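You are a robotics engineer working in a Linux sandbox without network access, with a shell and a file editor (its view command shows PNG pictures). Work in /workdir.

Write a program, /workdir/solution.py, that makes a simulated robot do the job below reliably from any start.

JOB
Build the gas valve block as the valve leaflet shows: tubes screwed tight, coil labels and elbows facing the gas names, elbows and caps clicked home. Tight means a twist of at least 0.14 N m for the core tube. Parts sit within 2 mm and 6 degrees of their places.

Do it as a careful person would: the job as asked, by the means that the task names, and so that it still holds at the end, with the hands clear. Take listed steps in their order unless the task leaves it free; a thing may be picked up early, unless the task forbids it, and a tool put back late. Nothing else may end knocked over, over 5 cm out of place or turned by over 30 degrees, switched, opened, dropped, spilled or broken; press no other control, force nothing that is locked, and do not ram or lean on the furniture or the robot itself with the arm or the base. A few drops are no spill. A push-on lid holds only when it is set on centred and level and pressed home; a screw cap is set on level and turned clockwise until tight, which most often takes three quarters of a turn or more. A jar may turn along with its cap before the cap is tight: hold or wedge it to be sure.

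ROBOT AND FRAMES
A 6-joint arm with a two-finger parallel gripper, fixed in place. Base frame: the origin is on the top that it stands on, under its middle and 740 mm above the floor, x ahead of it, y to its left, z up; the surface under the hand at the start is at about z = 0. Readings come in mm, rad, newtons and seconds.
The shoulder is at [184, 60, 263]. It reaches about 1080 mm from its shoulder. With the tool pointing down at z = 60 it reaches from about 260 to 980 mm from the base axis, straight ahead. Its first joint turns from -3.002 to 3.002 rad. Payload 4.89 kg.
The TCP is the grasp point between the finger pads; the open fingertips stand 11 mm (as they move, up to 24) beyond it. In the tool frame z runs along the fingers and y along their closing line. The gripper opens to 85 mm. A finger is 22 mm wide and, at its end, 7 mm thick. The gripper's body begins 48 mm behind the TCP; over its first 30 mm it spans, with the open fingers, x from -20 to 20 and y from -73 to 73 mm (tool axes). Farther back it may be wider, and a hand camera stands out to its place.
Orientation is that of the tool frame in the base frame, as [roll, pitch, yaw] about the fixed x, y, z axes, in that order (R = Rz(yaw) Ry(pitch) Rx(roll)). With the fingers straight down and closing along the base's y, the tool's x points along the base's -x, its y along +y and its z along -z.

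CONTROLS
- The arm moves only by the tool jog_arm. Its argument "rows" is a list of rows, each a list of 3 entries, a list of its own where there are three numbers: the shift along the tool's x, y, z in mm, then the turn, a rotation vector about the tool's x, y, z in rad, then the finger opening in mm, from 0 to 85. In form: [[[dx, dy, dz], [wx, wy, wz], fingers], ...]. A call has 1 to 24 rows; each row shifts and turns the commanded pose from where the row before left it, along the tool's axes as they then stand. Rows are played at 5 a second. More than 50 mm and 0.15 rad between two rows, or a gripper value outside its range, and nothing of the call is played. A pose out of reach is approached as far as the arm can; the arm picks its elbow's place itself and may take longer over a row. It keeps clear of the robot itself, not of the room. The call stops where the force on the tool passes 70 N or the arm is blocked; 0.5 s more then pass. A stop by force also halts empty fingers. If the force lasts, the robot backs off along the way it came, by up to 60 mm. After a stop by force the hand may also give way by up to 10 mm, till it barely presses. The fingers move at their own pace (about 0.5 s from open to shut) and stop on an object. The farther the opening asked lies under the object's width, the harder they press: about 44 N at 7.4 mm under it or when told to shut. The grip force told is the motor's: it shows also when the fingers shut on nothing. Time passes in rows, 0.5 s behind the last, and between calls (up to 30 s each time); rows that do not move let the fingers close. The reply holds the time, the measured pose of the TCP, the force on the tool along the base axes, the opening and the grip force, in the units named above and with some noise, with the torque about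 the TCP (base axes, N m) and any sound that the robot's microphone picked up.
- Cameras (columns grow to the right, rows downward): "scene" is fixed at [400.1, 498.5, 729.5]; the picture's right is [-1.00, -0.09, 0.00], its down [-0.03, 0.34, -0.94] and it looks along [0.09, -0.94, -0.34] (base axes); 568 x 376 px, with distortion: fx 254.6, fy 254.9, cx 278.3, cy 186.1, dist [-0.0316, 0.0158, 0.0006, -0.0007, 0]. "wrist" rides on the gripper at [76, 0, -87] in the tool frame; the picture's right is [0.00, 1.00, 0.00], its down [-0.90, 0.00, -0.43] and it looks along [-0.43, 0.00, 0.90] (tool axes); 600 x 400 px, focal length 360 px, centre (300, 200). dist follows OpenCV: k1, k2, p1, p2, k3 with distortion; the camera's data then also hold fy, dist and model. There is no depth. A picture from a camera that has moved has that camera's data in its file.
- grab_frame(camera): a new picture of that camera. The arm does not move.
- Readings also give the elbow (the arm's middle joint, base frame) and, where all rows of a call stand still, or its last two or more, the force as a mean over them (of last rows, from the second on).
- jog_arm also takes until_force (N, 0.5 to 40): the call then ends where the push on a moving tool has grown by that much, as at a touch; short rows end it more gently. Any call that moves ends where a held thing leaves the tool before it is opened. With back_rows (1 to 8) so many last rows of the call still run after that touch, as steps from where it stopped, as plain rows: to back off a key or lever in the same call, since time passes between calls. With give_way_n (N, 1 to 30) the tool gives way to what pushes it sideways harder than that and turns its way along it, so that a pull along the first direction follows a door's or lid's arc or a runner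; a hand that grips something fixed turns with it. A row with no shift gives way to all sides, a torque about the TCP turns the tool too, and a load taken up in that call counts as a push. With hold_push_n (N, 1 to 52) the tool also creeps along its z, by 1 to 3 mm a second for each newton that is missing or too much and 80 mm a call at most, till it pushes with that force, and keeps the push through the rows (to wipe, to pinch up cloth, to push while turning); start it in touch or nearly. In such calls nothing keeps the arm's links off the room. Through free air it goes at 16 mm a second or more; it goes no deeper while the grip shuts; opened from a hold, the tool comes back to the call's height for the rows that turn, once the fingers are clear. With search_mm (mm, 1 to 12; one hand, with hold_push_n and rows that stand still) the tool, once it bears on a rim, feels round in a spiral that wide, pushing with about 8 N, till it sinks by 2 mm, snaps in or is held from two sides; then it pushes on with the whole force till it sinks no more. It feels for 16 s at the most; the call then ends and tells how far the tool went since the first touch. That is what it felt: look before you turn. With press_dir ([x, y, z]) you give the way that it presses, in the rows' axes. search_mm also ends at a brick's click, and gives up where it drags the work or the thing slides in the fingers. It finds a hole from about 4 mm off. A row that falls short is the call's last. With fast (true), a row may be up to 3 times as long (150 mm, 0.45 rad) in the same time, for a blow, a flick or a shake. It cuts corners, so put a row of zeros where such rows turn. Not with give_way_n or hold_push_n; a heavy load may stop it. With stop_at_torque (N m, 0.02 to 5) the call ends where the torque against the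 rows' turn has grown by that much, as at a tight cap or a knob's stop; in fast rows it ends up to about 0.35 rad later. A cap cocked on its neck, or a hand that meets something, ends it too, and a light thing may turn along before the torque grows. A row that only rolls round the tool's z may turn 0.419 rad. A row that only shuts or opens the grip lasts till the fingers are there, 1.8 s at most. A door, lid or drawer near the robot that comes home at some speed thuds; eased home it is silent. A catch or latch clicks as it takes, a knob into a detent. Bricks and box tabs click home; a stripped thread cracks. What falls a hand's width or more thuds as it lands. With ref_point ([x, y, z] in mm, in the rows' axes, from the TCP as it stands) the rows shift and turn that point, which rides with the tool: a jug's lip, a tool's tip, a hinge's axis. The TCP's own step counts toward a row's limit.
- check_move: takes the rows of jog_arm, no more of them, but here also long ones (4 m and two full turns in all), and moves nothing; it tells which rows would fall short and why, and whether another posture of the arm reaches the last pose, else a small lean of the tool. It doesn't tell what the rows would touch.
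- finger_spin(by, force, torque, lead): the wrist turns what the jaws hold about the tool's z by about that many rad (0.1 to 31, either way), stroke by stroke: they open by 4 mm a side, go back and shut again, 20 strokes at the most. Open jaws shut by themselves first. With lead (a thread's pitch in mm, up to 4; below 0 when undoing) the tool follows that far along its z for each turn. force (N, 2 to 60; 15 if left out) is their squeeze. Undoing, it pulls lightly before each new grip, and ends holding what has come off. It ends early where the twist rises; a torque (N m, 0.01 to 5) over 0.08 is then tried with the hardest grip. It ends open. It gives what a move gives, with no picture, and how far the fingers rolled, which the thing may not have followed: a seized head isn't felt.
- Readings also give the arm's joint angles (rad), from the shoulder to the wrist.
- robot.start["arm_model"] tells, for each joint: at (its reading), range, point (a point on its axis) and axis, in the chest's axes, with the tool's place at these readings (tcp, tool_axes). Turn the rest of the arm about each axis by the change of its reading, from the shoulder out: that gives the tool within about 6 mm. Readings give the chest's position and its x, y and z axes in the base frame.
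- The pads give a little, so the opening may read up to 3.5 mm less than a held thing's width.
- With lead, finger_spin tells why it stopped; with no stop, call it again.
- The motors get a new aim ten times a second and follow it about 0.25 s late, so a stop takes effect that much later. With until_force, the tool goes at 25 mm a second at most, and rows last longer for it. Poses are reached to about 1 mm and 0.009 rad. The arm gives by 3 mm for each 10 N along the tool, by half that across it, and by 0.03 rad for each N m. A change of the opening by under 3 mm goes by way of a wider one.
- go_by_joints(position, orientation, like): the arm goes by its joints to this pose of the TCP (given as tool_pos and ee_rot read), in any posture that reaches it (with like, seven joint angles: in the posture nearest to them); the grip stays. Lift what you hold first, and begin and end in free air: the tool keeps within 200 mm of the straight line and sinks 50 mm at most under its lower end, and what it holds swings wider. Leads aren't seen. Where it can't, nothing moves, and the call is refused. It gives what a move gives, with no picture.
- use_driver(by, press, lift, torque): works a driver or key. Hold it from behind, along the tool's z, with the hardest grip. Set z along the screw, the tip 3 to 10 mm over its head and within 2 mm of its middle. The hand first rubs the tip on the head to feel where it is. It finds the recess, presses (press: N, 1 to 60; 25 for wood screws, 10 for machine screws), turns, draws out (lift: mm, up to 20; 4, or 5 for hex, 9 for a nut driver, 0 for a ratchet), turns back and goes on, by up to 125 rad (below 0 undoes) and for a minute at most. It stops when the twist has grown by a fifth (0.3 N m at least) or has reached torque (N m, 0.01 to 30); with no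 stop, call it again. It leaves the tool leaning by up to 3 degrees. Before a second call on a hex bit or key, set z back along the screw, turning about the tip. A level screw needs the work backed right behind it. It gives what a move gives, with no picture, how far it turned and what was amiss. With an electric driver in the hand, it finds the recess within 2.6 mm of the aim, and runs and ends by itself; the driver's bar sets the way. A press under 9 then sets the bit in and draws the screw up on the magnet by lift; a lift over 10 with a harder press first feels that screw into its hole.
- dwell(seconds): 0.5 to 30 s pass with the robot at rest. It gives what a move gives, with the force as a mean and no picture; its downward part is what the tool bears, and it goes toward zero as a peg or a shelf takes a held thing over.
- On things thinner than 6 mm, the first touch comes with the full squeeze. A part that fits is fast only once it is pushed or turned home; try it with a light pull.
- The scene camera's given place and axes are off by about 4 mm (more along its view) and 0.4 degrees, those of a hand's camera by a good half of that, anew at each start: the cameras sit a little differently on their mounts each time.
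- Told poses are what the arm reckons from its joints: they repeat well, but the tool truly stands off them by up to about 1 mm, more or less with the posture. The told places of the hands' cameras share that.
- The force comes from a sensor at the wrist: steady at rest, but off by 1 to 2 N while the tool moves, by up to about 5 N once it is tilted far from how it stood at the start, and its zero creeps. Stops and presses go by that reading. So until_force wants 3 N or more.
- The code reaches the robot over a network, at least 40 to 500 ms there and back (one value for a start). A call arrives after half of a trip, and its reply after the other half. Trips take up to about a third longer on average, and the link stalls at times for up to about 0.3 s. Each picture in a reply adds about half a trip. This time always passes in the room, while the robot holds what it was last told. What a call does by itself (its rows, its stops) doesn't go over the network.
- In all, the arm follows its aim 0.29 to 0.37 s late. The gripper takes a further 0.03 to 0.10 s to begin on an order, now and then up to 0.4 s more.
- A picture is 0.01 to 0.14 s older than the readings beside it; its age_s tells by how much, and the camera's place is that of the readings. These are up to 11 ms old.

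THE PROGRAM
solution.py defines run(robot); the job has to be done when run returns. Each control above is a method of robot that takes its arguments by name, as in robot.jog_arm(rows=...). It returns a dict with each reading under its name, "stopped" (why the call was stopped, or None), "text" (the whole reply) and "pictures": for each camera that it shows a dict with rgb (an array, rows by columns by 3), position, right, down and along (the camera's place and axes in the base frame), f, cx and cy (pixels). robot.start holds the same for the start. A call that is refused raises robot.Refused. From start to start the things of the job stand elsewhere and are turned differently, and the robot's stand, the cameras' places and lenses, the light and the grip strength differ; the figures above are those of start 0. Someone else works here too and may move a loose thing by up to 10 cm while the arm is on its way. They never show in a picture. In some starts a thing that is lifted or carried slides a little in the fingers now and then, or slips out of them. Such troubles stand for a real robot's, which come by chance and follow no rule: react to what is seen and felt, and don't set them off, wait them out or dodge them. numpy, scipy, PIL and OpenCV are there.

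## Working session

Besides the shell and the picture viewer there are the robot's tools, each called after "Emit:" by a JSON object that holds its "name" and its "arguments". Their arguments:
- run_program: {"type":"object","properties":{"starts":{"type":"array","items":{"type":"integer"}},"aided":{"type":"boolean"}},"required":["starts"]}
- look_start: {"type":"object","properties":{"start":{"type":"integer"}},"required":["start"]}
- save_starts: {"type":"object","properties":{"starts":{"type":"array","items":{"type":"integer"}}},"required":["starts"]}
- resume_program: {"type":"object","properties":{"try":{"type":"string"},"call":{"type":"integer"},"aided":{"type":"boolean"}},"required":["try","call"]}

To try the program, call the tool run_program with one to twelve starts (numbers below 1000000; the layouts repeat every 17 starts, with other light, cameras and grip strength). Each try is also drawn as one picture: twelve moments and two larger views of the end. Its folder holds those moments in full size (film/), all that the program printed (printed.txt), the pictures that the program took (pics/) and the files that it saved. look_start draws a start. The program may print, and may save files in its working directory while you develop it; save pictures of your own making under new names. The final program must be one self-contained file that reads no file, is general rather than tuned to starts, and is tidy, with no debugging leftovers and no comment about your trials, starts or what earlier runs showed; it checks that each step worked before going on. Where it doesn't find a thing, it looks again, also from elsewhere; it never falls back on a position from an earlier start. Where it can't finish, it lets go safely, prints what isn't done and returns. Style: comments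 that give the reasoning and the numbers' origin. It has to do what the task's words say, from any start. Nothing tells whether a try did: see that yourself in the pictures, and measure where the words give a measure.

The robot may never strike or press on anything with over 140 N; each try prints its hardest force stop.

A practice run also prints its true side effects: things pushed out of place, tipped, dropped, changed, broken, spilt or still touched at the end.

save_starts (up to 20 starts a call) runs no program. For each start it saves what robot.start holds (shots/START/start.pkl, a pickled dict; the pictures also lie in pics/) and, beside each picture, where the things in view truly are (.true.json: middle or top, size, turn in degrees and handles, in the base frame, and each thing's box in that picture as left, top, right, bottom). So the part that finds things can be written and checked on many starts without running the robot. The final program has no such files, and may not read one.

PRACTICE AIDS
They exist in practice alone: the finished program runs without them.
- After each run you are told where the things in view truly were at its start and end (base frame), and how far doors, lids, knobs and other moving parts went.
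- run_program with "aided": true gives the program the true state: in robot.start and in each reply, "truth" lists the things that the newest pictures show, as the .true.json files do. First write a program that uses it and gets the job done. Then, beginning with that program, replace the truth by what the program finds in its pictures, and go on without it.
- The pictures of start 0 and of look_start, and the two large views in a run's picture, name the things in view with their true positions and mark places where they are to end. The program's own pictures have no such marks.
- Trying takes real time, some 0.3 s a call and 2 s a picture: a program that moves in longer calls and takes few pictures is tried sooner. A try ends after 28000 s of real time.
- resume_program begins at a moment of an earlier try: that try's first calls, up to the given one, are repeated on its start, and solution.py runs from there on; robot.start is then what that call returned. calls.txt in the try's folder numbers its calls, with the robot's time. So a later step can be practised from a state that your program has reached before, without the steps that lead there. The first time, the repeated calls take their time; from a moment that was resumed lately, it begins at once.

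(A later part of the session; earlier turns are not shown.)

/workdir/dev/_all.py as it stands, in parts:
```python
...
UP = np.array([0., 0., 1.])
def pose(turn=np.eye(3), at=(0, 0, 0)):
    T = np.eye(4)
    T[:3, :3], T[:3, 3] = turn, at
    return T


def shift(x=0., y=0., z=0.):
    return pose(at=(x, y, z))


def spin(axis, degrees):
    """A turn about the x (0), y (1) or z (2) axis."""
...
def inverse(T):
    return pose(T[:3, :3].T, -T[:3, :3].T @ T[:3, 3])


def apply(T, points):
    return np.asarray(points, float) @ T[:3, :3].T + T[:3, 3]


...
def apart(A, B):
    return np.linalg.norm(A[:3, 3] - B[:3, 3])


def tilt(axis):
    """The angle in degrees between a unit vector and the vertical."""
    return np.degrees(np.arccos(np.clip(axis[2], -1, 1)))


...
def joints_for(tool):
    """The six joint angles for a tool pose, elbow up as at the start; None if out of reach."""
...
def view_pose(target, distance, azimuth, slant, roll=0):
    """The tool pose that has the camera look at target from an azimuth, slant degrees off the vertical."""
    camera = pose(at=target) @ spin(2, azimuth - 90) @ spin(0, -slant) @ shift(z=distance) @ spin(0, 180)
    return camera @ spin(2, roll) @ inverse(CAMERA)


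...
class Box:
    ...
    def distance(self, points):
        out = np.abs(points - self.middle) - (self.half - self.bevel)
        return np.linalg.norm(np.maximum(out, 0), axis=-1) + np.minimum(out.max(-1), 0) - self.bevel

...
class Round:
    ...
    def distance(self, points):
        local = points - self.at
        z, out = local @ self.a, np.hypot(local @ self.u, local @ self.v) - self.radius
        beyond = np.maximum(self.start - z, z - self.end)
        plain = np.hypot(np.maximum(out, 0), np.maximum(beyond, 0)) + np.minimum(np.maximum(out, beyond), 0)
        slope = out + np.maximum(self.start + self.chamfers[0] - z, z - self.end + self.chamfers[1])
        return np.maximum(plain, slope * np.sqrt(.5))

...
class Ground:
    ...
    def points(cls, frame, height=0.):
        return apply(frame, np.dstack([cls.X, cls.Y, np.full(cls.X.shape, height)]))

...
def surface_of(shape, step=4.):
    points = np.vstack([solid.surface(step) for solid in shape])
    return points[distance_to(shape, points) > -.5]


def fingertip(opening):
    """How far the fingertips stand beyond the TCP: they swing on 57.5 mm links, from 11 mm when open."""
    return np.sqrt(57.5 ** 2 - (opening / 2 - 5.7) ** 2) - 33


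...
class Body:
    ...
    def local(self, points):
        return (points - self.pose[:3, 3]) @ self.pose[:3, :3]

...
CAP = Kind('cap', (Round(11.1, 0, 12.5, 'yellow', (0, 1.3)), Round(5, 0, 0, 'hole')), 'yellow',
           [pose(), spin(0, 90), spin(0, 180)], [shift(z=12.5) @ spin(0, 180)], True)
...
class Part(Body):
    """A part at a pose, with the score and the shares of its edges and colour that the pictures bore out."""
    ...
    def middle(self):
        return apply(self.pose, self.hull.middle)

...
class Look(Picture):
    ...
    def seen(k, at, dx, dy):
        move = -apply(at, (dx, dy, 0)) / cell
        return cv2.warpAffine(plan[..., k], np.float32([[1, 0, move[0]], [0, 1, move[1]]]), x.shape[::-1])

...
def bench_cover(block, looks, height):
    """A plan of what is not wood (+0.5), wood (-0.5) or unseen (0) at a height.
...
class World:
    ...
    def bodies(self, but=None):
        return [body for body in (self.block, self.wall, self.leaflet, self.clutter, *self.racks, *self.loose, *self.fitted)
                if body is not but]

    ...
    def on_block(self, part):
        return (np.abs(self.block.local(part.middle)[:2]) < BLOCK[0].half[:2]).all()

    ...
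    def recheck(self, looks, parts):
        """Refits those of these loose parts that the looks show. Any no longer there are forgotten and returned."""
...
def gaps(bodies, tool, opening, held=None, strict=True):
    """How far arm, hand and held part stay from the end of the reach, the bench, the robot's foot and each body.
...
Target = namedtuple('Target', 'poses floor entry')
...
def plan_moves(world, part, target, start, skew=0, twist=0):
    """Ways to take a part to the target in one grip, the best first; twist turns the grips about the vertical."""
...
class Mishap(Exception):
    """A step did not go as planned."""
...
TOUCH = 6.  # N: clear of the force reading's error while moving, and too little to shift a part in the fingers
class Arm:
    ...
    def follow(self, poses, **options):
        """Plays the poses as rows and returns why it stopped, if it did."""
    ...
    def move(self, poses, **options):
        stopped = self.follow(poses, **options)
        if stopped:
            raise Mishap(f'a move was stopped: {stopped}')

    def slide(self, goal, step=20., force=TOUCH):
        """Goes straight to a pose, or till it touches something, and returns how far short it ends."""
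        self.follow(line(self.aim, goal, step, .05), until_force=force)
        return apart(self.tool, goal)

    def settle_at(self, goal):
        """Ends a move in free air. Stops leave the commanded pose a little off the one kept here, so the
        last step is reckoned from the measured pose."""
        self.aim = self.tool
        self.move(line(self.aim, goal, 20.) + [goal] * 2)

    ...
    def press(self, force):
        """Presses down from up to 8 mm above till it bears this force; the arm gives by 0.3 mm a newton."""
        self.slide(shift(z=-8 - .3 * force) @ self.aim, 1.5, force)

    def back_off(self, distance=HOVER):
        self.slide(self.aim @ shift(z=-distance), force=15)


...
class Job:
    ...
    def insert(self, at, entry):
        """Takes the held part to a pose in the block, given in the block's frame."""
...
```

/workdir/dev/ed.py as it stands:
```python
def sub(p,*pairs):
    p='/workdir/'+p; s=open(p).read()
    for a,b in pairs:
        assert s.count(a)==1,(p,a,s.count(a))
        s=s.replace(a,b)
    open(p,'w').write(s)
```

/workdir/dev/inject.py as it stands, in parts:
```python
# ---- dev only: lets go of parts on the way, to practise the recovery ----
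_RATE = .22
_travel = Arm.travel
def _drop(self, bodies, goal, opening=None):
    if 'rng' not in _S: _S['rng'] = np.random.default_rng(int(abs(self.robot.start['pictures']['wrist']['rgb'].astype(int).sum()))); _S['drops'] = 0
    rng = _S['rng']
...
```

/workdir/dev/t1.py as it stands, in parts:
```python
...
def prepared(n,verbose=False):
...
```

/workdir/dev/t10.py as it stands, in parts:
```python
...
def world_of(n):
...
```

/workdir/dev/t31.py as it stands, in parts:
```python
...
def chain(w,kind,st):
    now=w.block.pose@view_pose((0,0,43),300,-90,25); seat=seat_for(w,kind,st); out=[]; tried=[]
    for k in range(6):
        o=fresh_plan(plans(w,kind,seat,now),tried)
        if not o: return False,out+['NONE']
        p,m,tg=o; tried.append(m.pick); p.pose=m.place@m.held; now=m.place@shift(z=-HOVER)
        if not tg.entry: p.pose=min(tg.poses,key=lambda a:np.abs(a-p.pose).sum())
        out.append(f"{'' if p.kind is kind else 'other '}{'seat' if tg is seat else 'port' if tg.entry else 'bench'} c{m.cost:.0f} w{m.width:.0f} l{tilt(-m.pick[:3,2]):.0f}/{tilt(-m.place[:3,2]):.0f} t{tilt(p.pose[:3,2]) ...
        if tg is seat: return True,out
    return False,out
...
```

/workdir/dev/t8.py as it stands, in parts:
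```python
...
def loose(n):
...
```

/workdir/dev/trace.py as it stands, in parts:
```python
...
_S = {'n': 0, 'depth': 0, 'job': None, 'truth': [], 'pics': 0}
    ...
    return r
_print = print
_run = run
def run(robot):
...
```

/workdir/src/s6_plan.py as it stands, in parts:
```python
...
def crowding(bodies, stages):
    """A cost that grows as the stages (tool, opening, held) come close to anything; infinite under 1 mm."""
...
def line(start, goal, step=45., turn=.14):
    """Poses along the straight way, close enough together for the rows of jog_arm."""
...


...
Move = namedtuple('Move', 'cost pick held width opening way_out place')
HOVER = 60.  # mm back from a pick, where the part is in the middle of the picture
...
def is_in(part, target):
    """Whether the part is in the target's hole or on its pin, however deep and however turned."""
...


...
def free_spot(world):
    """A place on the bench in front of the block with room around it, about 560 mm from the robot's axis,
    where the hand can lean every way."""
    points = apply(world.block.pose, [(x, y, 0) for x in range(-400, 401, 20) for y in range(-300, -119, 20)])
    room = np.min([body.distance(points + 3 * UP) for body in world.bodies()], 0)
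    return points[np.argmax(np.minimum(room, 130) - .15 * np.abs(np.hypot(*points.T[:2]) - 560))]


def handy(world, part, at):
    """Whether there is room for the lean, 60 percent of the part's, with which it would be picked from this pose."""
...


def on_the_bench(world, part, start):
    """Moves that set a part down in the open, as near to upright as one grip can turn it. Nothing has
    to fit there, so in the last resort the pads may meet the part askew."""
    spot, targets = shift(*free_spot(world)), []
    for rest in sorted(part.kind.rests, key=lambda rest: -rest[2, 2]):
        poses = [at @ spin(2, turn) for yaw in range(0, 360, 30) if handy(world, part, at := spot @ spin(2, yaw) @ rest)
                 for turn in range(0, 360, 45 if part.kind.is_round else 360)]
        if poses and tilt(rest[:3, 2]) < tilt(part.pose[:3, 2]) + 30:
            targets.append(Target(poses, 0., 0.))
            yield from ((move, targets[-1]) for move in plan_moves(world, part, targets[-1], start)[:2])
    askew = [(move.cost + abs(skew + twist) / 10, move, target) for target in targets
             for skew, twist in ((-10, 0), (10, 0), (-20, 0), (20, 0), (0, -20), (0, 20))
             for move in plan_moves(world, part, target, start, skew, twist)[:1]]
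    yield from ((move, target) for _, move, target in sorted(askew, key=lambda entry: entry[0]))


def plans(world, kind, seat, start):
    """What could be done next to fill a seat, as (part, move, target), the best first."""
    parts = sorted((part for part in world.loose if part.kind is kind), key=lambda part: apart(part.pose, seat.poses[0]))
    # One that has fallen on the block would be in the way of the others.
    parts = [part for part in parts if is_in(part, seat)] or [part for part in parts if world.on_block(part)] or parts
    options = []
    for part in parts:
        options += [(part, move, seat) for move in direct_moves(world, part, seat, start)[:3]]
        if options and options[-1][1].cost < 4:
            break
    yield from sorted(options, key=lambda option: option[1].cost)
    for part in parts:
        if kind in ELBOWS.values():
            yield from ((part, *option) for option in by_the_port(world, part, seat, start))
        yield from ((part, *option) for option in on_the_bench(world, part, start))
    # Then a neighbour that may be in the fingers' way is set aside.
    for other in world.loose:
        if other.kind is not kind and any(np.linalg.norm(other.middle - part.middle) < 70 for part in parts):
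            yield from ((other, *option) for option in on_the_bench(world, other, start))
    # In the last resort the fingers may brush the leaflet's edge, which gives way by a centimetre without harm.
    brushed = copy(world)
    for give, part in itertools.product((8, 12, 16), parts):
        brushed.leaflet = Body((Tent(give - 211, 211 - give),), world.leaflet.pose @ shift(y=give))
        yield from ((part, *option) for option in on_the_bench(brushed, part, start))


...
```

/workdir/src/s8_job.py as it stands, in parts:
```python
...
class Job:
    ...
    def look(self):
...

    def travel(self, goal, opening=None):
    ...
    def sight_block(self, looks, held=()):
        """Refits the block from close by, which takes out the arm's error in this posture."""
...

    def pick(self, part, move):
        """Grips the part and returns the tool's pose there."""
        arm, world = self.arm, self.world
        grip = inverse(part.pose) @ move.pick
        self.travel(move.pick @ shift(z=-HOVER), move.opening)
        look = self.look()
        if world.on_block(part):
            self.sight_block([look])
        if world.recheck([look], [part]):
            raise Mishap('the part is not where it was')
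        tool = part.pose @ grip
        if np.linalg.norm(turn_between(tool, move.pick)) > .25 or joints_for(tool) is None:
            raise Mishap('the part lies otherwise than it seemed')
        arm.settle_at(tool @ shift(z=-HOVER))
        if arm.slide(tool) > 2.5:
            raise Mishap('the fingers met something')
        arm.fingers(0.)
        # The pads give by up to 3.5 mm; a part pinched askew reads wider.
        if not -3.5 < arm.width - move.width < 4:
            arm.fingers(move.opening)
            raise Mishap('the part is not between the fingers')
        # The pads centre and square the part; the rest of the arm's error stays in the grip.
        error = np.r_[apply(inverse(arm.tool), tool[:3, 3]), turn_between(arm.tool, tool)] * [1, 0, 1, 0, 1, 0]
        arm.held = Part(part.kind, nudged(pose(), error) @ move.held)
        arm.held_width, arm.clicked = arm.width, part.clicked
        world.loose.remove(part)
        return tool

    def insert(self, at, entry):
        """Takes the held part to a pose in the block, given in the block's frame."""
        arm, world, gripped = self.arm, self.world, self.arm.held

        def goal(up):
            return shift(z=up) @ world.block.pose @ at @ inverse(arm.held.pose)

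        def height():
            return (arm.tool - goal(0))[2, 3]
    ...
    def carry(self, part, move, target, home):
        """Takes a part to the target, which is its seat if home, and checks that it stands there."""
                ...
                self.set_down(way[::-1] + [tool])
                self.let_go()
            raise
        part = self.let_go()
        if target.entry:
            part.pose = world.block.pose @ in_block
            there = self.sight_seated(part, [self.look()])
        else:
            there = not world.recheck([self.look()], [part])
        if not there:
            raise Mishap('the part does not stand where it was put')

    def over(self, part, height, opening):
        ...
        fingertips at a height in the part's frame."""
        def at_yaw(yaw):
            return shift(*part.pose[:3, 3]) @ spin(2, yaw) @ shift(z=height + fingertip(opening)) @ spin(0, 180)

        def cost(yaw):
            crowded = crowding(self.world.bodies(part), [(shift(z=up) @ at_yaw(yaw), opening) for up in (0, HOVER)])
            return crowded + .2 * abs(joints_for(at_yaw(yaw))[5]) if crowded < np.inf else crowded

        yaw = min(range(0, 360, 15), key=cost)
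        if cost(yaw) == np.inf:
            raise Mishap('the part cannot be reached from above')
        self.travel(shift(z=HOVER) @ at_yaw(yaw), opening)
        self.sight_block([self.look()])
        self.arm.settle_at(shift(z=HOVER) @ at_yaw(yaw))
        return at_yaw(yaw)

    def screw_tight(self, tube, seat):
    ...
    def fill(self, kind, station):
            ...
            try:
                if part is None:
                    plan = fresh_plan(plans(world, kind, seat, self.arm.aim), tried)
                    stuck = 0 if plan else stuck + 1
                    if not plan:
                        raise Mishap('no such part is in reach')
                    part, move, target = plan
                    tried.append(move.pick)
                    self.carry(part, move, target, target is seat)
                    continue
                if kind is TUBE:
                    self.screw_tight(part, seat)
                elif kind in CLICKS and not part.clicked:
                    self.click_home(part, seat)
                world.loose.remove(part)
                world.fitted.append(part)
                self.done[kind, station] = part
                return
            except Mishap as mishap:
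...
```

```bash
cd /workdir && cp -r src /tmp/src_022 && cd dev && python - <<'EOF'
from ed import sub
sub('src/s6_plan.py',
('''def on_the_bench(world, part, start):
    """Moves that set a part down in the open, as near to upright as one grip can turn it. Nothing has
    to fit there, so in the last resort the pads may meet the part askew."""
    spot, targets = shift(*free_spot(world)), []
    for rest in sorted(part.kind.rests, key=lambda rest: -rest[2, 2]):
        poses = [at @ spin(2, turn) for yaw in range(0, 360, 30) if handy(world, part, at := spot @ spin(2, yaw) @ rest)
                 for turn in range(0, 360, 45 if part.kind.is_round else 360)]
''','''def on_the_bench(world, part, start):
    """Moves that set a part down in the open, as near to upright as one grip can turn it. Nothing has
    to fit there, so in the last resort the pads may meet the part askew."""
    spot, targets = free_spot(world), []
    # A cap is so low that a pad's corner sticks out under it after a quarter turn, so it may be let go 7 mm up.
    for rest, up in itertools.product(sorted(part.kind.rests, key=lambda rest: -rest[2, 2]), (0, 7) if part.kind is CAP else (0,)):
        poses = [shift(*spot + up * UP) @ spin(2, yaw) @ rest for yaw in range(0, 360, 30)]
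        poses = [at @ spin(2, turn) for at in poses if handy(world, part, at)
                 for turn in range(0, 360, 45 if part.kind.is_round else 360)]
'''),
('''def plans(world, kind, seat, start):
''','''def upright_hand(world, part, tips, opening):
    """The cost and the poses of the best hand that comes straight down and has its fingertips at these points in turn."""
    options, others = [], world.bodies(part)
    for yaw in range(0, 360, 15):
        hand = pose(world.block.pose[:3, :3]) @ spin(2, yaw) @ shift(z=fingertip(opening)) @ spin(0, 180)
        tools = [shift(*tip) @ hand for tip in tips]
        cost = crowding(others, [(shift(z=up) @ tool, opening) for up in (0, HOVER) for tool in tools])
        options.append((cost + .2 * abs(joints_for(tools[0])[5]) if cost < np.inf else cost, tools))
    return min(options, key=lambda option: option[0])


def drags(world, part):
    """Moves that draw a part out of a tight spot with the shut fingertips on its top, the best first."""
    skin, others, ends = apply(part.pose, surface_of(part.shape)) + 1.5 * UP, world.bodies(part), []

    def room(step):
        return min(body.distance(skin + step).min() for body in others)

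    for way in ((world.block.pose @ spin(2, heading))[:3, 0] for heading in range(0, 360, 15)):
        for step in itertools.takewhile(lambda step: room(step) > min(room(0), 1) - .5, np.outer(range(5, 61, 5), way)):
            # The part may slide off the block's base plate, but must not fall off its top.
            if world.on_block(part) and not world.on_block(Part(part.kind, shift(*step + 4 * way) @ part.pose)):
                break
            if np.linalg.norm(step) > 12:
                ends.append((upright_hand(world, part, [part.middle + step], 40)[0] + .02 * np.linalg.norm(step), step))
    top = np.r_[part.middle[:2], skin[:, 2].max() - 1.5]
    for cost, step in sorted(ends, key=lambda end: end[0])[:8]:
        contacts = top + np.array([(0, 0, 0), (7, 0, 0), (-7, 0, 0), (0, 7, 0), (0, -7, 0)]) @ world.block.pose[:3, :3].T
        extra, tools = min((upright_hand(world, part, contact + np.outer(np.arange(5) / 4, step), 0) for contact in contacts),
                           key=lambda option: option[0])
        if cost + extra < np.inf:
            yield Move(cost + extra, tools[0], None, 0., 0., [], tools[-1])


def plans(world, kind, seat, start):
'''),
('''    """What could be done next to fill a seat, as (part, move, target), the best first."""''',
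 '''    """What could be done next to fill a seat, as (part, move, target), the best first; a drag has no target."""'''),
('''    # In the last resort the fingers may brush''','''    yield from ((part, move, None) for part in parts if not is_in(part, seat) for move in drags(world, part))
    # In the last resort the fingers may brush'''))
sub('src/s8_job.py',
('''    def pick(self, part, move):
        """Grips the part and returns the tool's pose there."""
        arm, world = self.arm, self.world
''','''    def approach(self, part, move):
        """Goes up to the part, sights it and returns the move's first pose, put right by what was seen."""
        arm, world = self.arm, self.world
'''),
('''        arm.settle_at(tool @ shift(z=-HOVER))
        if arm.slide(tool) > 2.5:
''','''        arm.settle_at(tool @ shift(z=-HOVER))
        return tool

    def drag(self, part, move):
        """Draws a part along; 6 N is enough for the fingers to hold it against the smoother top under it."""
        arm, step = self.arm, shift(*(move.place - move.pick)[:3, 3])
        tool = self.approach(part, move)
        arm.slide(shift(z=6) @ tool)
        arm.press(TOUCH)
        if apart(arm.tool, tool) > 3:
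            raise Mishap('the fingers met something')
        arm.follow(line(arm.aim, step @ arm.aim, 2.), hold_push_n=TOUCH)
        arm.aim = arm.tool
        arm.back_off()
        part.pose = step @ part.pose
        if self.world.recheck([self.look()], [part]):
            raise Mishap('the part has not come along')

    def pick(self, part, move):
        """Grips the part and returns the tool's pose there."""
        arm, tool = self.arm, self.approach(part, move)
        if arm.slide(tool) > 2.5:
'''),
('''        world.loose.remove(part)
        return tool
''','''        self.world.loose.remove(part)
        return tool
'''),
('''        else:
            there = not world.recheck([self.look()], [part])
''','''        else:
            part.pose = shift(z=-apply(part.pose, part.kind.skin)[:, 2].min()) @ part.pose
            there = not world.recheck([self.look()], [part])
'''),
('''        def at_yaw(yaw):
            return shift(*part.pose[:3, 3]) @ spin(2, yaw) @ shift(z=height + fingertip(opening)) @ spin(0, 180)

        def cost(yaw):
            crowded = crowding(self.world.bodies(part), [(shift(z=up) @ at_yaw(yaw), opening) for up in (0, HOVER)])
            return crowded + .2 * abs(joints_for(at_yaw(yaw))[5]) if crowded < np.inf else crowded

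        yaw = min(range(0, 360, 15), key=cost)
        if cost(yaw) == np.inf:
            raise Mishap('the part cannot be reached from above')
        self.travel(shift(z=HOVER) @ at_yaw(yaw), opening)
        self.sight_block([self.look()])
        self.arm.settle_at(shift(z=HOVER) @ at_yaw(yaw))
        return at_yaw(yaw)
''','''        cost, (tool,) = upright_hand(self.world, part, [part.pose[:3, 3] + height * UP], opening)
        if cost == np.inf:
            raise Mishap('the part cannot be reached from above')
        grip = inverse(self.world.block.pose) @ tool
        self.travel(shift(z=HOVER) @ tool, opening)
        self.sight_block([self.look()])
        self.arm.settle_at(shift(z=HOVER) @ self.world.block.pose @ grip)
        return self.world.block.pose @ grip
'''),
('''                    self.carry(part, move, target, target is seat)
                    continue
''','''                    if target:
                        self.carry(part, move, target, target is seat)
                    else:
                        self.drag(part, move)
                    continue
'''))
sub('dev/t31.py',
('''        p,m,tg=o; tried.append(m.pick); p.pose=m.place@m.held; now=m.place@shift(z=-HOVER)
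        if not tg.entry: p.pose=min(tg.poses,key=lambda a:np.abs(a-p.pose).sum())
''','''        p,m,tg=o; tried.append(m.pick); now=m.place@shift(z=-HOVER)
        if not tg:
            p.pose=shift(*(m.place-m.pick)[:3,3])@p.pose; out.append(f'drag c{m.cost:.0f} to {w.block.local(p.middle).round()}'); continue
        p.pose=m.place@m.held
        if not tg.entry:
            p.pose=min(tg.poses,key=lambda a:np.abs(a-p.pose).sum()); z=apply(p.pose,p.kind.skin)[:,2].min(); p.pose=shift(z=-z)@p.pose
            if z>3: out.append('^')
'''),('for k in range(6):\n        o=fresh','for k in range(7):\n        o=fresh'))
EOF
export OMP_NUM_THREADS=1; (time python t31.py 69,79,109,124,174) 2>&1 & (time python t31.py 4,9,14,19,24,29,34,39,44,49,54,59,64) 2>&1; wait
```

```text
4 | 114 | OK   | cap | blue | t90 | [ 40. -26.  54.] | r599 near 2 | 8s | ^ | bench c7 w12 l20/20 t90 | ^ | bench c12 w22 l30/60 t0 | seat c8 w22 l0/0 t0
69 | 102 | OK   | cap | red | t180 | [25. 60. 14.] | r589 near 1 | 12s | ^ | bench c10 w22 l15/15 t180 | ^ | bench c12 w22 l60/30 t90 | ^ | bench c13 w22 l30/60 t0 | seat c8 w22 l0/0 t0
9 | 109 | OK   | cap | blue | t180 | [222. -15.  11.] | r396 near 1 | 4s | ^ | bench c13 w22 l45/45 t90 | ^ | bench c12 w22 l30/60 t0 | seat c8 w22 l0/0 t0
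14 | 104 | OK   | cap | blue | t0 | [246.  19.  11.] | r398 near 1 | 1s | seat c8 w22 l0/0 t0
79 | 103 | OK   | cap | blue | t0 | [34.  7. 49.] | r595 near 1 | 10s | drag c12 to [ 22. -37.  49.] | seat c14 w22 l15/15 t0
19 | 112 | OK   | cap | red | t180 | [  34. -152.    6.] | r533 near 85 | 3s | ^ | bench c12 w22 l60/30 t90 | ^ | bench c12 w22 l60/30 t0 | seat c8 w22 l0/0 t0
24 | 108 | FAIL | cap | green | t90 | [135. -67.  11.] | r579 near 1 | 13s | bench c7 w12 l0/45 t90 | bench c8 w22 l30/30 t90 | bench c7 w12 l15/45 t90 | bench c8 w22 l30/30 t90 | bench c7 w12 l15/45 t90 | bench c8 w12 l30/45 t90 | ^ | bench c5 w12 l20/20 t90
109 | 111 | OK   | cap | red | t180 | [ 19. -25.  49.] | r548 near 0 | 19s | drag c4 to [ 34. -39.  49.] | bench c9 w22 l0/0 t180 | ^ | bench c12 w22 l60/30 t90 | ^ | bench c13 w22 l30/60 t0 | seat c8 w22 l0/0 t0
29 | 100 | OK   | cap | green | t90 | [100.  67.  19.] | r613 near 3 | 2s | bench c4 w12 l15/0 t90 | ^ | bench c12 w22 l60/30 t0 | seat c8 w22 l0/0 t0
34 | 103 | OK   | cap | green | t0 | [265. 130.   6.] | r506 near 37 | 1s | seat c8 w22 l0/0 t0
124 | 116 | OK   | cap | blue | t0 | [ 46. -10.  49.] | r600 near 1 | 10s | drag c9 to [ 31. -36.  49.] | seat c15 w22 l0/0 t0
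39 | 118 | OK   | cap | red | t180 | [369. 159.   6.] | r436 near 82 | 3s | ^ | bench c13 w22 l60/30 t90 | ^ | bench c12 w22 l60/30 t0 | seat c8 w22 l0/0 t0
44 | 113 | OK   | cap | green | t0 | [ 66. -53.  14.] | r613 near -0 | 0s | seat c10 w22 l0/0 t0
49 | 102 | OK   | cap | red | t180 | [108. -91.   6.] | r438 near 24 | 3s | ^ | bench c13 w22 l60/30 t90 | ^ | bench c12 w22 l30/60 t0 | seat c8 w22 l0/0 t0
54 | 107 | OK   | cap | green | t0 | [ 304. -112.    6.] | r345 near 19 | 1s | seat c9 w22 l15/15 t0
59 | 115 | OK   | cap | red | t180 | [155. -97.   6.] | r394 near 1 | 3s | ^ | bench c13 w22 l60/30 t90 | ^ | bench c12 w22 l30/60 t0 | seat c8 w22 l0/0 t0
174 | 108 | FAIL | cap | blue | t180 | [113.  26.  14.] | r602 near -2 | 25s | drag c2 to [157.  38.  14.] | ^ | bench c11 w22 l60/30 t90 | bench c8 w12 l30/45 t90 | bench c7 w12 l15/45 t90 | bench c7 w12 l15/45 t90 | bench c7 w12 l15/45 t90 | bench c7 w12 l15/45 t90
[(('cap', False), 1), (('cap', True), 4)]

real	1m40.220s
user	1m38.105s
sys	0m0.744s
64 | 110 | OK   | cap | blue | t180 | [ 70. 126.   6.] | r597 near 24 | 4s | ^ | bench c14 w22 l30/60 t90 | ^ | bench c12 w22 l30/60 t0 | seat c8 w22 l0/0 t0
[(('cap', False), 1), (('cap', True), 12)]

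real	1m46.524s
user	1m44.529s
sys	0m1.350s
```

```bash
cd /workdir/dev && python - <<'EOF'
from ed import sub
sub('src/s6_plan.py',('let go 7 mm up','let go 9 mm up'),('(0, 7) if part.kind is CAP','(0, 9) if part.kind is CAP'))
EOF
export OMP_NUM_THREADS=1; cat > /tmp/c.py <<'EOF'
import sys; sys.path.insert(0,'/workdir/dev')
from t31 import *
for n in ALL:
    w=world_of(n); w.loose=[]; now=w.block.pose@view_pose((0,0,43),300,-90,25)
    out=[]
    sp=free_spot(w)
    for yaw in range(0,360,60):
        p=Part(CAP,shift(*sp)@spin(2,yaw)@CAP.rests[1]); w.loose=[p]
        o=next(on_the_bench(w,p,now),None)
        out.append(f"{'H' if handy(w,p,p.pose) else '-'} l{tilt(-o[0].pick[:3,2]):.0f}/{tilt(-o[0].place[:3,2]):.0f} t{tilt((o[0].place@o[0].held)[:3,2]):.0f}" if o else 'NONE')
    print(n,sp.round(),w.block.local(sp).round(),*out,sep=' | ',flush=True)
EOF
time python /tmp/c.py
```

```text
102 | [559. -29.   0.] | [ -60. -260.    0.] | H l60/30 t0 | H l60/30 t0 | H l30/60 t0 | H l30/60 t0 | - l30/60 t0 | H l30/60 t0
103 | [ 87. 551.   0.] | [  -0. -200.    0.] | H l30/60 t0 | H l30/60 t0 | H l30/60 t0 | H l30/60 t0 | - l30/60 t0 | H l30/60 t0
104 | [551.  62.   0.] | [  -0. -300.    0.] | H l60/30 t0 | H l60/30 t0 | H l60/30 t0 | - l30/60 t0 | H l30/60 t0 | H l30/60 t0
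105 | [551.  61.   0.] | [   0. -300.    0.] | H l60/30 t0 | H l60/30 t0 | H l60/30 t0 | - l30/60 t0 | H l30/60 t0 | H l30/60 t0
106 | [ 87. 550.   0.] | [  -0. -200.    0.] | H l30/60 t0 | H l30/60 t0 | H l30/60 t0 | H l30/60 t0 | - l30/60 t0 | H l30/60 t0
107 | [402. 391.   0.] | [  40. -280.    0.] | H l30/60 t0 | H l60/30 t0 | H l60/30 t0 | H l30/60 t0 | H l30/60 t0 | - l30/60 t0
108 | [   7. -560.   -0.] | [ 160. -280.    0.] | H l30/30 t90 | - l15/15 t90 | H l30/30 t90 | - l30/45 t90 | - l30/45 t90 | H l30/45 t90
109 | [550.  62.  -0.] | [  -0. -300.    0.] | H l60/30 t0 | H l60/30 t0 | H l60/30 t0 | - l30/60 t0 | H l30/60 t0 | H l30/60 t0
110 | [560.  12.   0.] | [ -60. -300.    0.] | H l60/30 t0 | H l60/30 t0 | H l60/30 t0 | H l30/60 t0 | H l30/60 t0 | H l30/60 t0
111 | [559. -28.  -0.] | [ -60. -260.    0.] | H l60/30 t0 | H l60/30 t0 | H l30/60 t0 | H l30/60 t0 | - l30/60 t0 | H l30/60 t0
112 | [ 87. 550.   0.] | [  -0. -200.    0.] | H l30/60 t0 | H l30/60 t0 | H l30/60 t0 | H l30/60 t0 | - l30/60 t0 | H l30/60 t0
113 | [-61. 550.  -0.] | [ 100. -300.    0.] | - l30/60 t0 | H l30/60 t0 | H l60/30 t0 | H l60/30 t0 | H l30/60 t0 | H l30/60 t0
114 | [ 17. 560.  -0.] | [  40. -220.    0.] | - l30/60 t0 | H l60/30 t0 | H l60/30 t0 | H l60/30 t0 | H l30/60 t0 | H l30/60 t0
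115 | [560.  -7.  -0.] | [ -60. -280.    0.] | H l60/30 t0 | H l60/30 t0 | H l30/60 t0 | H l30/60 t0 | H l30/60 t0 | H l30/60 t0
116 | [ -2. 561.   0.] | [  40. -240.    0.] | - l30/60 t0 | H l60/30 t0 | H l60/30 t0 | H l60/30 t0 | H l30/60 t0 | H l30/60 t0
100 | [-12. 560.  -0.] | [  40. -300.    0.] | - l30/60 t0 | H l60/30 t0 | H l60/30 t0 | H l60/30 t0 | H l30/60 t0 | H l30/60 t0
118 | [ 434. -345.   -0.] | [  -0. -300.    0.] | H l60/30 t0 | H l60/30 t0 | - l30/60 t0 | H l30/60 t0 | - l30/60 t0 | H l60/30 t0
real	3m6.545s
user	3m6.837s
sys	0m2.347s
```

```bash
cd /workdir/dev && export OMP_NUM_THREADS=1; cat > /tmp/c.py <<'EOF'
import sys; sys.path.insert(0,'/workdir/dev')
from t31 import *
n=108
w=world_of(n); w.loose=[]; now=w.block.pose@view_pose((0,0,43),300,-90,25)
sp=free_spot(w); print(w.block.pose.round(2),[ (round(b.distance(np.array([sp+3*UP]))[0])) for b in w.bodies()], w.block.local(np.zeros(3)))
for yaw in (0,120):
    p=Part(CAP,shift(*sp)@spin(2,yaw)@CAP.rests[1]); w.loose=[p]
    for up in (7,9,12,20):
        tg=Target([shift(*sp+up*UP)@spin(2,y) for y in range(0,360,15)],0,0)
        print(yaw,up,[f'c{m.cost:.1f} {tilt(-m.pick[:3,2]):.0f}/{tilt(-m.place[:3,2]):.0f}' for m in plan_moves(w,p,tg,now)])
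print([handy(w,p,shift(*sp)@spin(2,y)) for y in range(0,360,30)])
print(gaps(w.bodies(p),shift(*sp[:2],35)@spin(1,180),40), joints_for(shift(*sp[:2],35)@spin(1,180)))
EOF
time python /tmp/c.py
```

```text
[[  -0.      1.      0.    287.37]
 [  -1.     -0.      0.   -400.41]
 [   0.      0.      1.     -0.09]
 [   0.      0.      0.      1.  ]] [228, 650, 434, 372, 370, 207] [-400.34 -287.47    0.09]
0 7 ['c12.1 60/30', 'c13.0 30/60', 'c13.6 30/60']
0 9 ['c11.5 60/30', 'c12.2 30/60', 'c13.7 45/45']
0 12 ['c10.5 60/30', 'c11.4 30/60', 'c11.8 45/45']
0 20 ['c9.6 45/45', 'c9.8 60/30', 'c10.9 30/60']
120 7 ['c12.1 30/60', 'c12.7 30/60']
120 9 ['c11.4 30/60', 'c12.2 30/60', 'c13.6 45/45']
120 12 ['c10.6 30/60', 'c11.7 45/45', 'c13.7 45/45']
120 20 ['c9.5 45/45', 'c10.1 30/60', 'c11.6 45/45']
[False, False, False, False, False, False, False, False, False, False, False, False]
None [-1.9   0.61  1.99  2.59  1.57 -1.9 ]
real	0m7.246s
user	0m7.016s
sys	0m0.376s
```

```bash
cd /workdir/dev && python - <<'EOF'
from ed import sub
sub('src/s6_plan.py',
('''    """A place on the bench in front of the block with room around it, about 560 mm from the robot's axis,
    where the hand can lean every way."""
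''','''    """A place on the bench in front of the block with room around it, about 560 mm from the robot's axis,
    where the hand can lean as many ways as possible."""
'''),
('''    return points[np.argmax(np.minimum(room, 130) - .15 * np.abs(np.hypot(*points.T[:2]) - 560))]
''','''    points = points[np.argsort(.15 * np.abs(np.hypot(*points.T[:2]) - 560) - np.minimum(room, 130))[:30]]
    return max(points, key=lambda point: sum(handy(world, None, shift(*point) @ spin(2, yaw) @ spin(1, lean))
                                             for yaw in range(0, 360, 90) for lean in (10, 90)))
'''))
EOF
export OMP_NUM_THREADS=1; cat > /tmp/c.py <<'EOF'
import sys; sys.path.insert(0,'/workdir/dev')
from t31 import *
for n in ALL:
    w=world_of(n); t=time.time()
    sp=free_spot(w); t=time.time()-t
    print(n,sp.round(),w.block.local(sp).round(),f'{t:.1f}s',round(min(b.distance(np.array([sp+3*UP]))[0] for b in w.bodies())),''.join('H' if handy(w,None,shift(*sp)@spin(2,y)@spin(1,90)) else '-' for y in range(0,360,30)),handy(w,None,shift(*sp)),flush=True)
EOF
time python /tmp/c.py
```

```text
102 [519. -49.   0.] [ -20. -240.    0.] 0.5s 130 HH-HH---HHHH True
103 [ 47. 571.   0.] [ -20. -240.    0.] 0.3s 117 H-HHH-HHHHHH True
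104 [551.   2.   0.] [   0. -240.    0.] 0.4s 122 HH-HHHH-HHHH True
105 [391. -19.   0.] [ 160. -220.    0.] 0.3s 132 HH-H----HHHH True
106 [ 67. 470.   0.] [  80. -220.    0.] 0.3s 141 HHHHH-H----H True
107 [402. 391.   0.] [  40. -280.    0.] 0.5s 146 HHHH-HH-HHHH True
108 [   7. -640.   -0.] [ 240. -280.    0.] 0.3s 152 HHHHH-HHHHH- True
109 [610.   2.  -0.] [ -60. -240.    0.] 0.4s 128 HH-HH-HHHH-H True
110 [580.  12.   0.] [ -80. -300.    0.] 0.5s 136 HH-HHHHHHHHH True
111 [559.  -8.  -0.] [ -60. -280.    0.] 0.5s 128 HH-HHHHHHHHH True
112 [ 27. 510.   0.] [  40. -260.    0.] 0.4s 113 HHHHHH-HHHHH True
113 [-61. 570.  -0.] [  80. -300.    0.] 0.4s 130 HHHHHH-HH--H True
114 [-63. 380.  -0.] [ 220. -300.    0.] 0.4s 132 HHHHHH-----H True
115 [560.  -7.  -0.] [ -60. -280.    0.] 0.6s 118 HH-HHHHHHHHH True
116 [ 38. 581.   0.] [  20. -200.    0.] 0.4s 99 H--H--HH--HH True
100 [  8. 420.  -0.] [ 180. -280.    0.] 0.5s 128 HHHHHH-H---H True
118 [ 420. -359.   -0.] [  -0. -280.    0.] 0.5s 134 H-HH--HHHHHH True
real	1m22.549s
user	1m22.969s
sys	0m2.325s
```

```bash
cd /workdir/dev && python - <<'EOF'
from ed import sub
sub('src/s6_plan.py',
('''    where the hand can lean as many ways as possible."""
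''','''    where the hand can lean most ways. The camera mast may bar the arm from it or from near it."""
'''),
('''np.minimum(room, 130))[:30]]
    return max(points, key=lambda point: sum(handy(world, None, shift(*point) @ spin(2, yaw) @ spin(1, lean))
                                             for yaw in range(0, 360, 90) for lean in (10, 90)))
''','''np.minimum(room, 130))]
    return next((point for point in points if all(handy(world, None, shift(*point + (x, y, 0)))
                                                  for x in (-35, 35) for y in (-35, 35))), points[0])
'''))
EOF
export OMP_NUM_THREADS=1; time python /tmp/c.py
```

```text
102 [539.  11.   0.] [ -40. -300.    0.] 0.0s 134 HH--HH--HHHH True
103 [-13. 551.   0.] [   0. -300.    0.] 0.0s 154 HHHHHH-HH-HH True
104 [551.  62.   0.] [  -0. -300.    0.] 0.0s 166 HHH-HH-HHHHH True
105 [471.  61.   0.] [  80. -300.    0.] 0.0s 132 HHH-H---HHHH True
106 [-13. 550.   0.] [   0. -300.    0.] 0.0s 163 HHHHHH-HH-HH True
107 [402. 391.   0.] [  40. -280.    0.] 0.0s 146 HHHH-HH-HHHH True
108 [   7. -680.   -0.] [ 280. -280.    0.] 0.0s 128 HHHHHHHHHHH- True
109 [550.  62.  -0.] [  -0. -300.    0.] 0.0s 143 HHH-HH-HHHHH True
110 [560.  12.   0.] [ -60. -300.    0.] 0.0s 128 HH--HHHHHHHH True
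111 [559.  12.  -0.] [ -60. -300.    0.] 0.0s 148 HH--HHHHHHHH True
112 [-13. 550.   0.] [  -0. -300.    0.] 0.0s 147 HHHHHH-HH-HH True
113 [-61. 570.  -0.] [  80. -300.    0.] 0.0s 130 HHHHHH-HH--H True
114 [-63. 700.  -0.] [-100. -300.    0.] 0.0s 133 HHH--H-H---H True
115 [560.  13.  -0.] [ -60. -300.    0.] 0.0s 133 HH--HHHHHHHH True
116 [-42. 561.   0.] [  40. -280.    0.] 0.0s 135 HHHHHH-HH-HH True
100 [-12. 520.  -0.] [  80. -300.    0.] 0.0s 129 HHHHHH-HH--H True
118 [ 434. -345.   -0.] [  -0. -300.    0.] 0.0s 147 H-HH---HHHHH True
real	1m11.822s
user	1m12.740s
sys	0m1.941s
```

```bash
cd /workdir/dev && export OMP_NUM_THREADS=1; cat > /tmp/c.py <<'EOF'
import sys; sys.path.insert(0,'/workdir/dev')
from t31 import *
ims=[]
for n in (108,114,102,105):
    B,L,T=prepared(n); w=world_of(n)
    c=bench_cover(B,L,0); im=np.uint8(np.dstack([c+.5]*3)*255)[::-1].copy()
    sp=w.block.local(free_spot(w)); cv2.circle(im,(int((sp[0]+700)/2),int((400-sp[1])/2)),6,(0,0,255),-1)
    f=w.block.local(np.zeros(3)); cv2.circle(im,(int((f[0]+700)/2),int((400-f[1])/2)),10,(255,0,0),-1)
    ims.append(im)
cv2.imwrite('/workdir/v/a.png',np.vstack([np.hstack(ims[:2]),np.hstack(ims[2:])]))
EOF
time python /tmp/c.py
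```

```text
real	0m18.960s
user	0m18.865s
sys	0m0.838s
```

View /workdir/v/a.png

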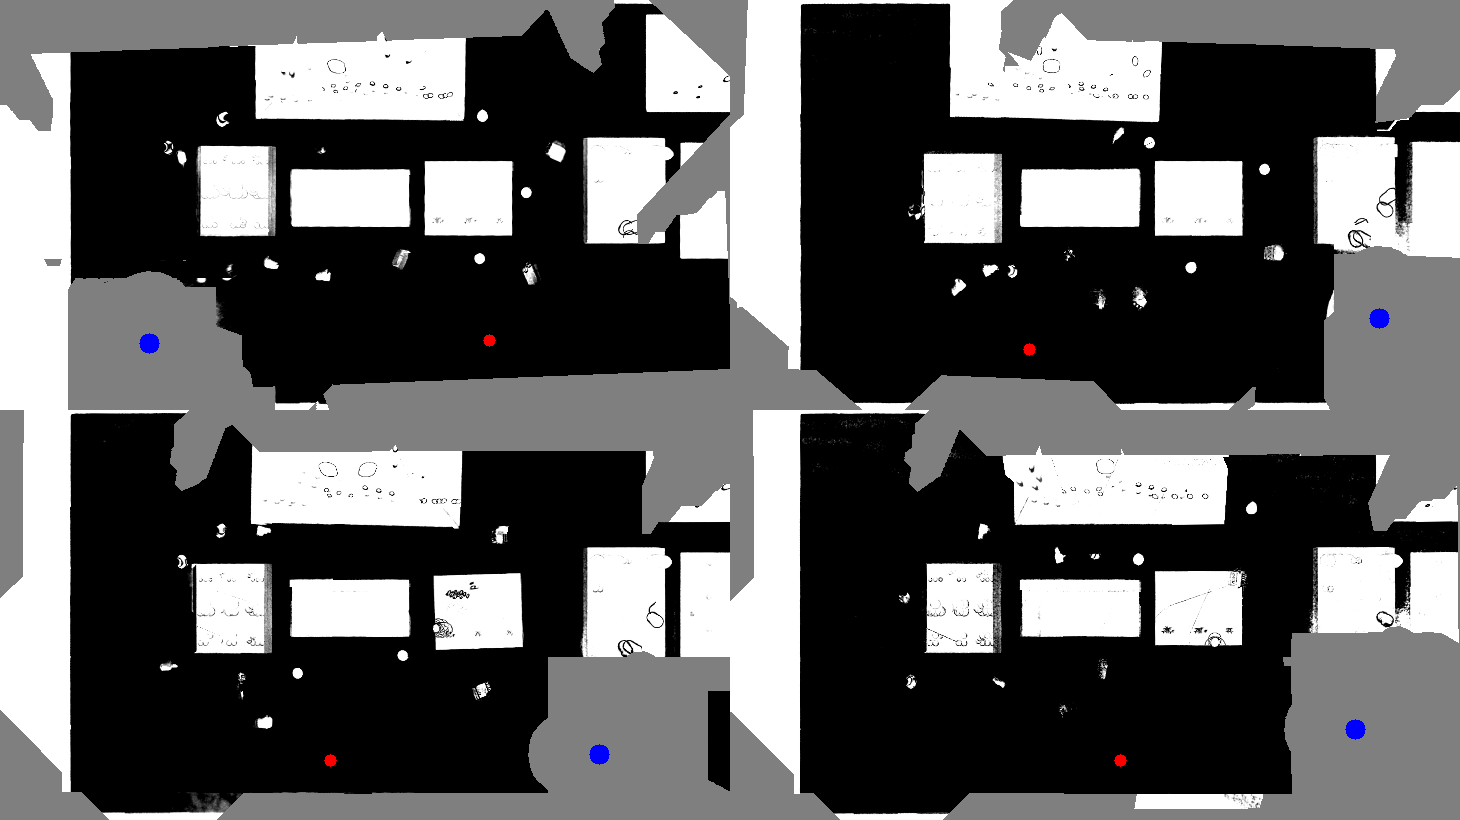

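```bash
cd /workdir/dev && python - <<'EOF'
from ed import sub
sub('src/s6_plan.py',
('for y in range(-300, -119, 20)])','for y in range(-260, -119, 20)])'),
('''    """A place on the bench in front of the block with room around it, about 560 mm from the robot's axis,
    where the hand can lean most ways. The camera mast may bar the arm from it or from near it."""''',
'''    """A place in front of the block with room around it, 100 mm or more from the bench's edge and about 560 mm
    from the robot's axis, where the hand can lean most ways. The camera mast must not bar the arm there."""'''))
s=open('/workdir/dev/trace.py').read()
s=s.replace("_print = print\n",'''_fill = Job.fill
def _dump(self, *a):
    w = self.world; P = lambda q: (q.kind.name, q.pose, q.clicked)
    os.makedirs('st', exist_ok=True)
    pickle.dump(dict(block=w.block.pose, racks=[r.pose for r in w.racks], leaflet=w.leaflet.pose, clutter=(w.clutter.pose, [(np.float32(m), h) for m, h in w.clutter.shape[0].maps]),
        loose=[P(q) for q in w.loose], done={(k.name, s): P(q) for (k, s), q in self.done.items()}, wood=self.wood, correction=self.correction, opening=self.arm.opening),
        open(f"st/{_S['n']:04d}_{a[0].name.split()[-1]}_{a[1]}.pkl", 'wb'))
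    return _fill(self, *a)
Job.fill = lambda self, *a: (_dump if a[1] == 'green' else _fill)(self, *a)
_print = print
''')
open('/workdir/dev/trace.py','w').write(s)
EOF
export OMP_NUM_THREADS=1; python t10.py 100 102 103 104 105 106 107 108 > /tmp/a.txt & python t10.py 109 110 111 112 113 114 115 116 118 > /tmp/b.txt; wait; cat /tmp/a.txt /tmp/b.txt | grep -E "BENCH|NONE|NOROUTE" | cut -c1-420; cd ..; python dev/build.py dev/trace.py dev/inject.py
```

```text
100 33 s plun 3.6 w12+16 l0/0 | plun 3.6 w12+16 l0/0 | core 5.2 w17+16 l30/30 | gree PORT75 11.4 w32+16 l30/60 | gree 7.3 w16+16 l30/30 sw | red  BENCH 4.9 w32+16 l0/0 | red  14.0 w32+16 l60/30 | blue 4.7 w16+16 l22/15 | coil 4.2 w32+16 l15/15 | cap 7.7 w22+16 l0/0 | cap 7.7 w22+16 l0/0 | cap 7.8 w22+16 l0/0 |
102 43 s core 3.6 w17+16 l0/0 | core 11.4 w17+16 l55/45 | gree BENCH 6.8 w32+16 l0/0 | gree 13.5 w32+16 l45/45 | red  PORT-165 4.7 w16+16 l7/30 | red  8.8 w16+16 l0/0 | blue PORT60 11.9 w32+16 l45/45 | blue 5.0 w16+16 l15/15 sw | coil 3.5 w32+16 l0/0 | coil 5.0 w32+16 l30/30 | cap 7.7 w22+16 l0/0 | cap 7.7 w22+16 l0/0 | cap 8.2 w22+16 l0/0 |
103 27 s plun 4.0 w12+16 l15/15 | gree BENCH 14.9 w31+16 l45/45 | gree 14.1 w32+16 l45/45 | red  BENCH 6.3 w32+16 l15/15 | red  14.3 w32+16 l60/30 | blue 4.9 w16+16 l22/15 | coil 3.6 w32+16 l0/0 | cap 7.8 w22+16 l0/0 | cap 8.5 w22+16 l0/0 | cap 9.4 w22+16 l15/15 |
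104 28 s plun 3.6 w12+16 l0/0 | core 3.6 w17+16 l0/0 | gree BENCH 7.2 w32+16 l0/0 | gree 13.1 w32+16 l30/60 | red  BENCH 4.9 w32+16 l0/0 | red  13.9 w32+16 l60/30 | blue PORT180 5.6 w16+16 l8/45 | blue 8.8 w16+16 l0/0 | cap 7.7 w22+16 l0/0 | cap 8.0 w22+16 l0/0 | cap 14.3 w22+16 l45/45 aside |
105 21 s gree 16.7 w32+8 l30/60 | red  BENCH 5.6 w32+16 l0/0 | red  13.9 w32+16 l60/30 | blue 4.7 w16+16 l22/15 | cap 7.8 w22+16 l0/0 | cap 8.9 w22+16 l0/0 | cap 9.7 w22+16 l15/15 |
106 28 s core 3.8 w17+16 l15/15 | core 4.0 w17+16 l15/15 | gree BENCH 8.8 w32+16 l0/0 | gree 13.6 w32+16 l45/45 | red  PORT-60 11.5 w32+16 l45/45 | red  5.0 w16+16 l15/15 sw | blue 5.1 w16+16 l22/15 | coil 3.6 w32+16 l0/0 | cap 7.7 w22+16 l0/0 | cap 8.1 w22+16 l0/0 | cap 9.6 w22+16 l15/15 |
108 38 s plun 4.0 w12+16 l15/15 | plun 8.4 w12+16 l30/30 aside | plun 8.3 w12+16 l45/45 aside | gree BENCH 6.1 w32+16 l15/15 | gree PORT135 12.7 w32+16 l60/30 | gree 9.8 w16+16 l0/0 | red  BENCH 6.4 w32+16 l15/15 aside | red  BENCH 4.8 w32+16 l0/0 | red  PORT-30 12.1 w32+16 l30/60 | red  3.7 w16+16 l0/0 sw | blue BENCH 5.5 w16+16 l0/0 | blue PORT45 9.6 w16+16 l30/60 | blue 4.2 w16+16 l0/0 sw | cap 7.7 w22+16 l0/0 | c
109 36 s plun 3.6 w12+16 l0/0 | gree BENCH 4.9 w32+16 l0/0 | gree 13.5 w32+16 l45/45 | red  PORT-45 13.2 w32+16 l30/60 | red  4.4 w16+16 l0/0 sw | blue 5.6 w16+16 l22/15 | cap 7.7 w22+16 l0/0 | cap 8.0 w22+16 l0/0 | cap 9.3 w22+16 l15/15 |
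110 34 s gree BENCH 9.3 w31+16 l15/15 | gree 13.6 w32+16 l30/60 | red  PORT-75 16.8 w32+8 l30/60 | red  7.2 w16+16 l30/30 sw | blue 5.2 w16+16 l22/15 | coil 4.6 w32+16 l30/30 | cap 7.7 w22+16 l0/0 | cap 8.1 w22+16 l0/0 | cap 11.2 w22+16 l30/30 |
111 24 s gree BENCH 11.6 w31+16 l15/15 | gree 13.9 w32+16 l45/45 | red  BENCH 8.2 w31+16 l0/0 | red  14.9 w32+16 l60/30 | blue 4.7 w16+16 l22/15 | coil 3.6 w32+16 l0/0 | cap 7.7 w22+16 l0/0 | cap 7.7 w22+16 l0/0 | cap 8.3 w22+16 l0/0 |
112 35 s plun 6.3 w12+16 l30/30 | core 3.8 w17+16 l15/15 | core 4.1 w17+16 l15/15 | gree BENCH 6.8 w32+16 l0/0 | gree 14.3 w32+16 l45/45 | red  BENCH 7.4 w32+16 l15/15 | red  PORT-60 11.4 w32+16 l45/45 | red  5.0 w16+16 l15/15 sw | blue 4.4 w16+16 l22/15 | coil 3.5 w32+16 l0/0 | cap 7.7 w22+16 l0/0 | cap 7.7 w22+16 l0/0 | cap 8.0 w22+16 l0/0 |
113 49 s plun 4.2 w12+16 l15/15 | core 3.6 w17+16 l0/0 | core 3.6 w17+16 l0/0 | gree PORT45 16.1 w32+16 l45/45 | gree 4.3 w16+16 l0/0 sw | blue BENCH 5.7 w16+16 l29/29 | red  BENCH 12.6 w32+8 l30/30 | red  PORT-45 11.9 w32+16 l30/60 | red  4.4 w16+16 l0/0 sw | blue 5.0 w16+16 l22/15 | cap 7.7 w22+16 l0/0 | cap 8.3 w22+16 l0/0 | cap 8.1 w22+16 l0/0 |
116 44 s core 4.0 w17+16 l15/15 | core 5.3 w17+16 l30/30 | gree BENCH 5.0 w16+16 l16/15 | gree 10.1 w16+16 l30/60 | red  BENCH 9.7 w32+16 l16/15 | red  PORT-60 11.3 w32+16 l30/60 | red  5.0 w16+16 l15/15 sw | blue PORT-165 5.7 w16+16 l7/30 | blue 8.8 w16+16 l0/0 | cap 7.7 w22+16 l0/0 | cap 7.7 w22+16 l0/0 | cap 8.0 w22+16 l0/0 |
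118 28 s core 3.9 w17+16 l15/15 | gree 10.7 w16+16 l30/60 | red  BENCH 9.7 w32+16 l30/30 | red  PORT-45 11.7 w32+16 l45/45 | red  4.4 w16+16 l0/0 sw | blue 4.7 w16+16 l22/15 | coil 4.5 w32+16 l24/30 | coil 5.1 w32+16 l30/30 | cap 7.7 w22+16 l0/0 | cap 14.4 w22+16 l45/45 | cap 17.2 w22+16 l60/60 |
```

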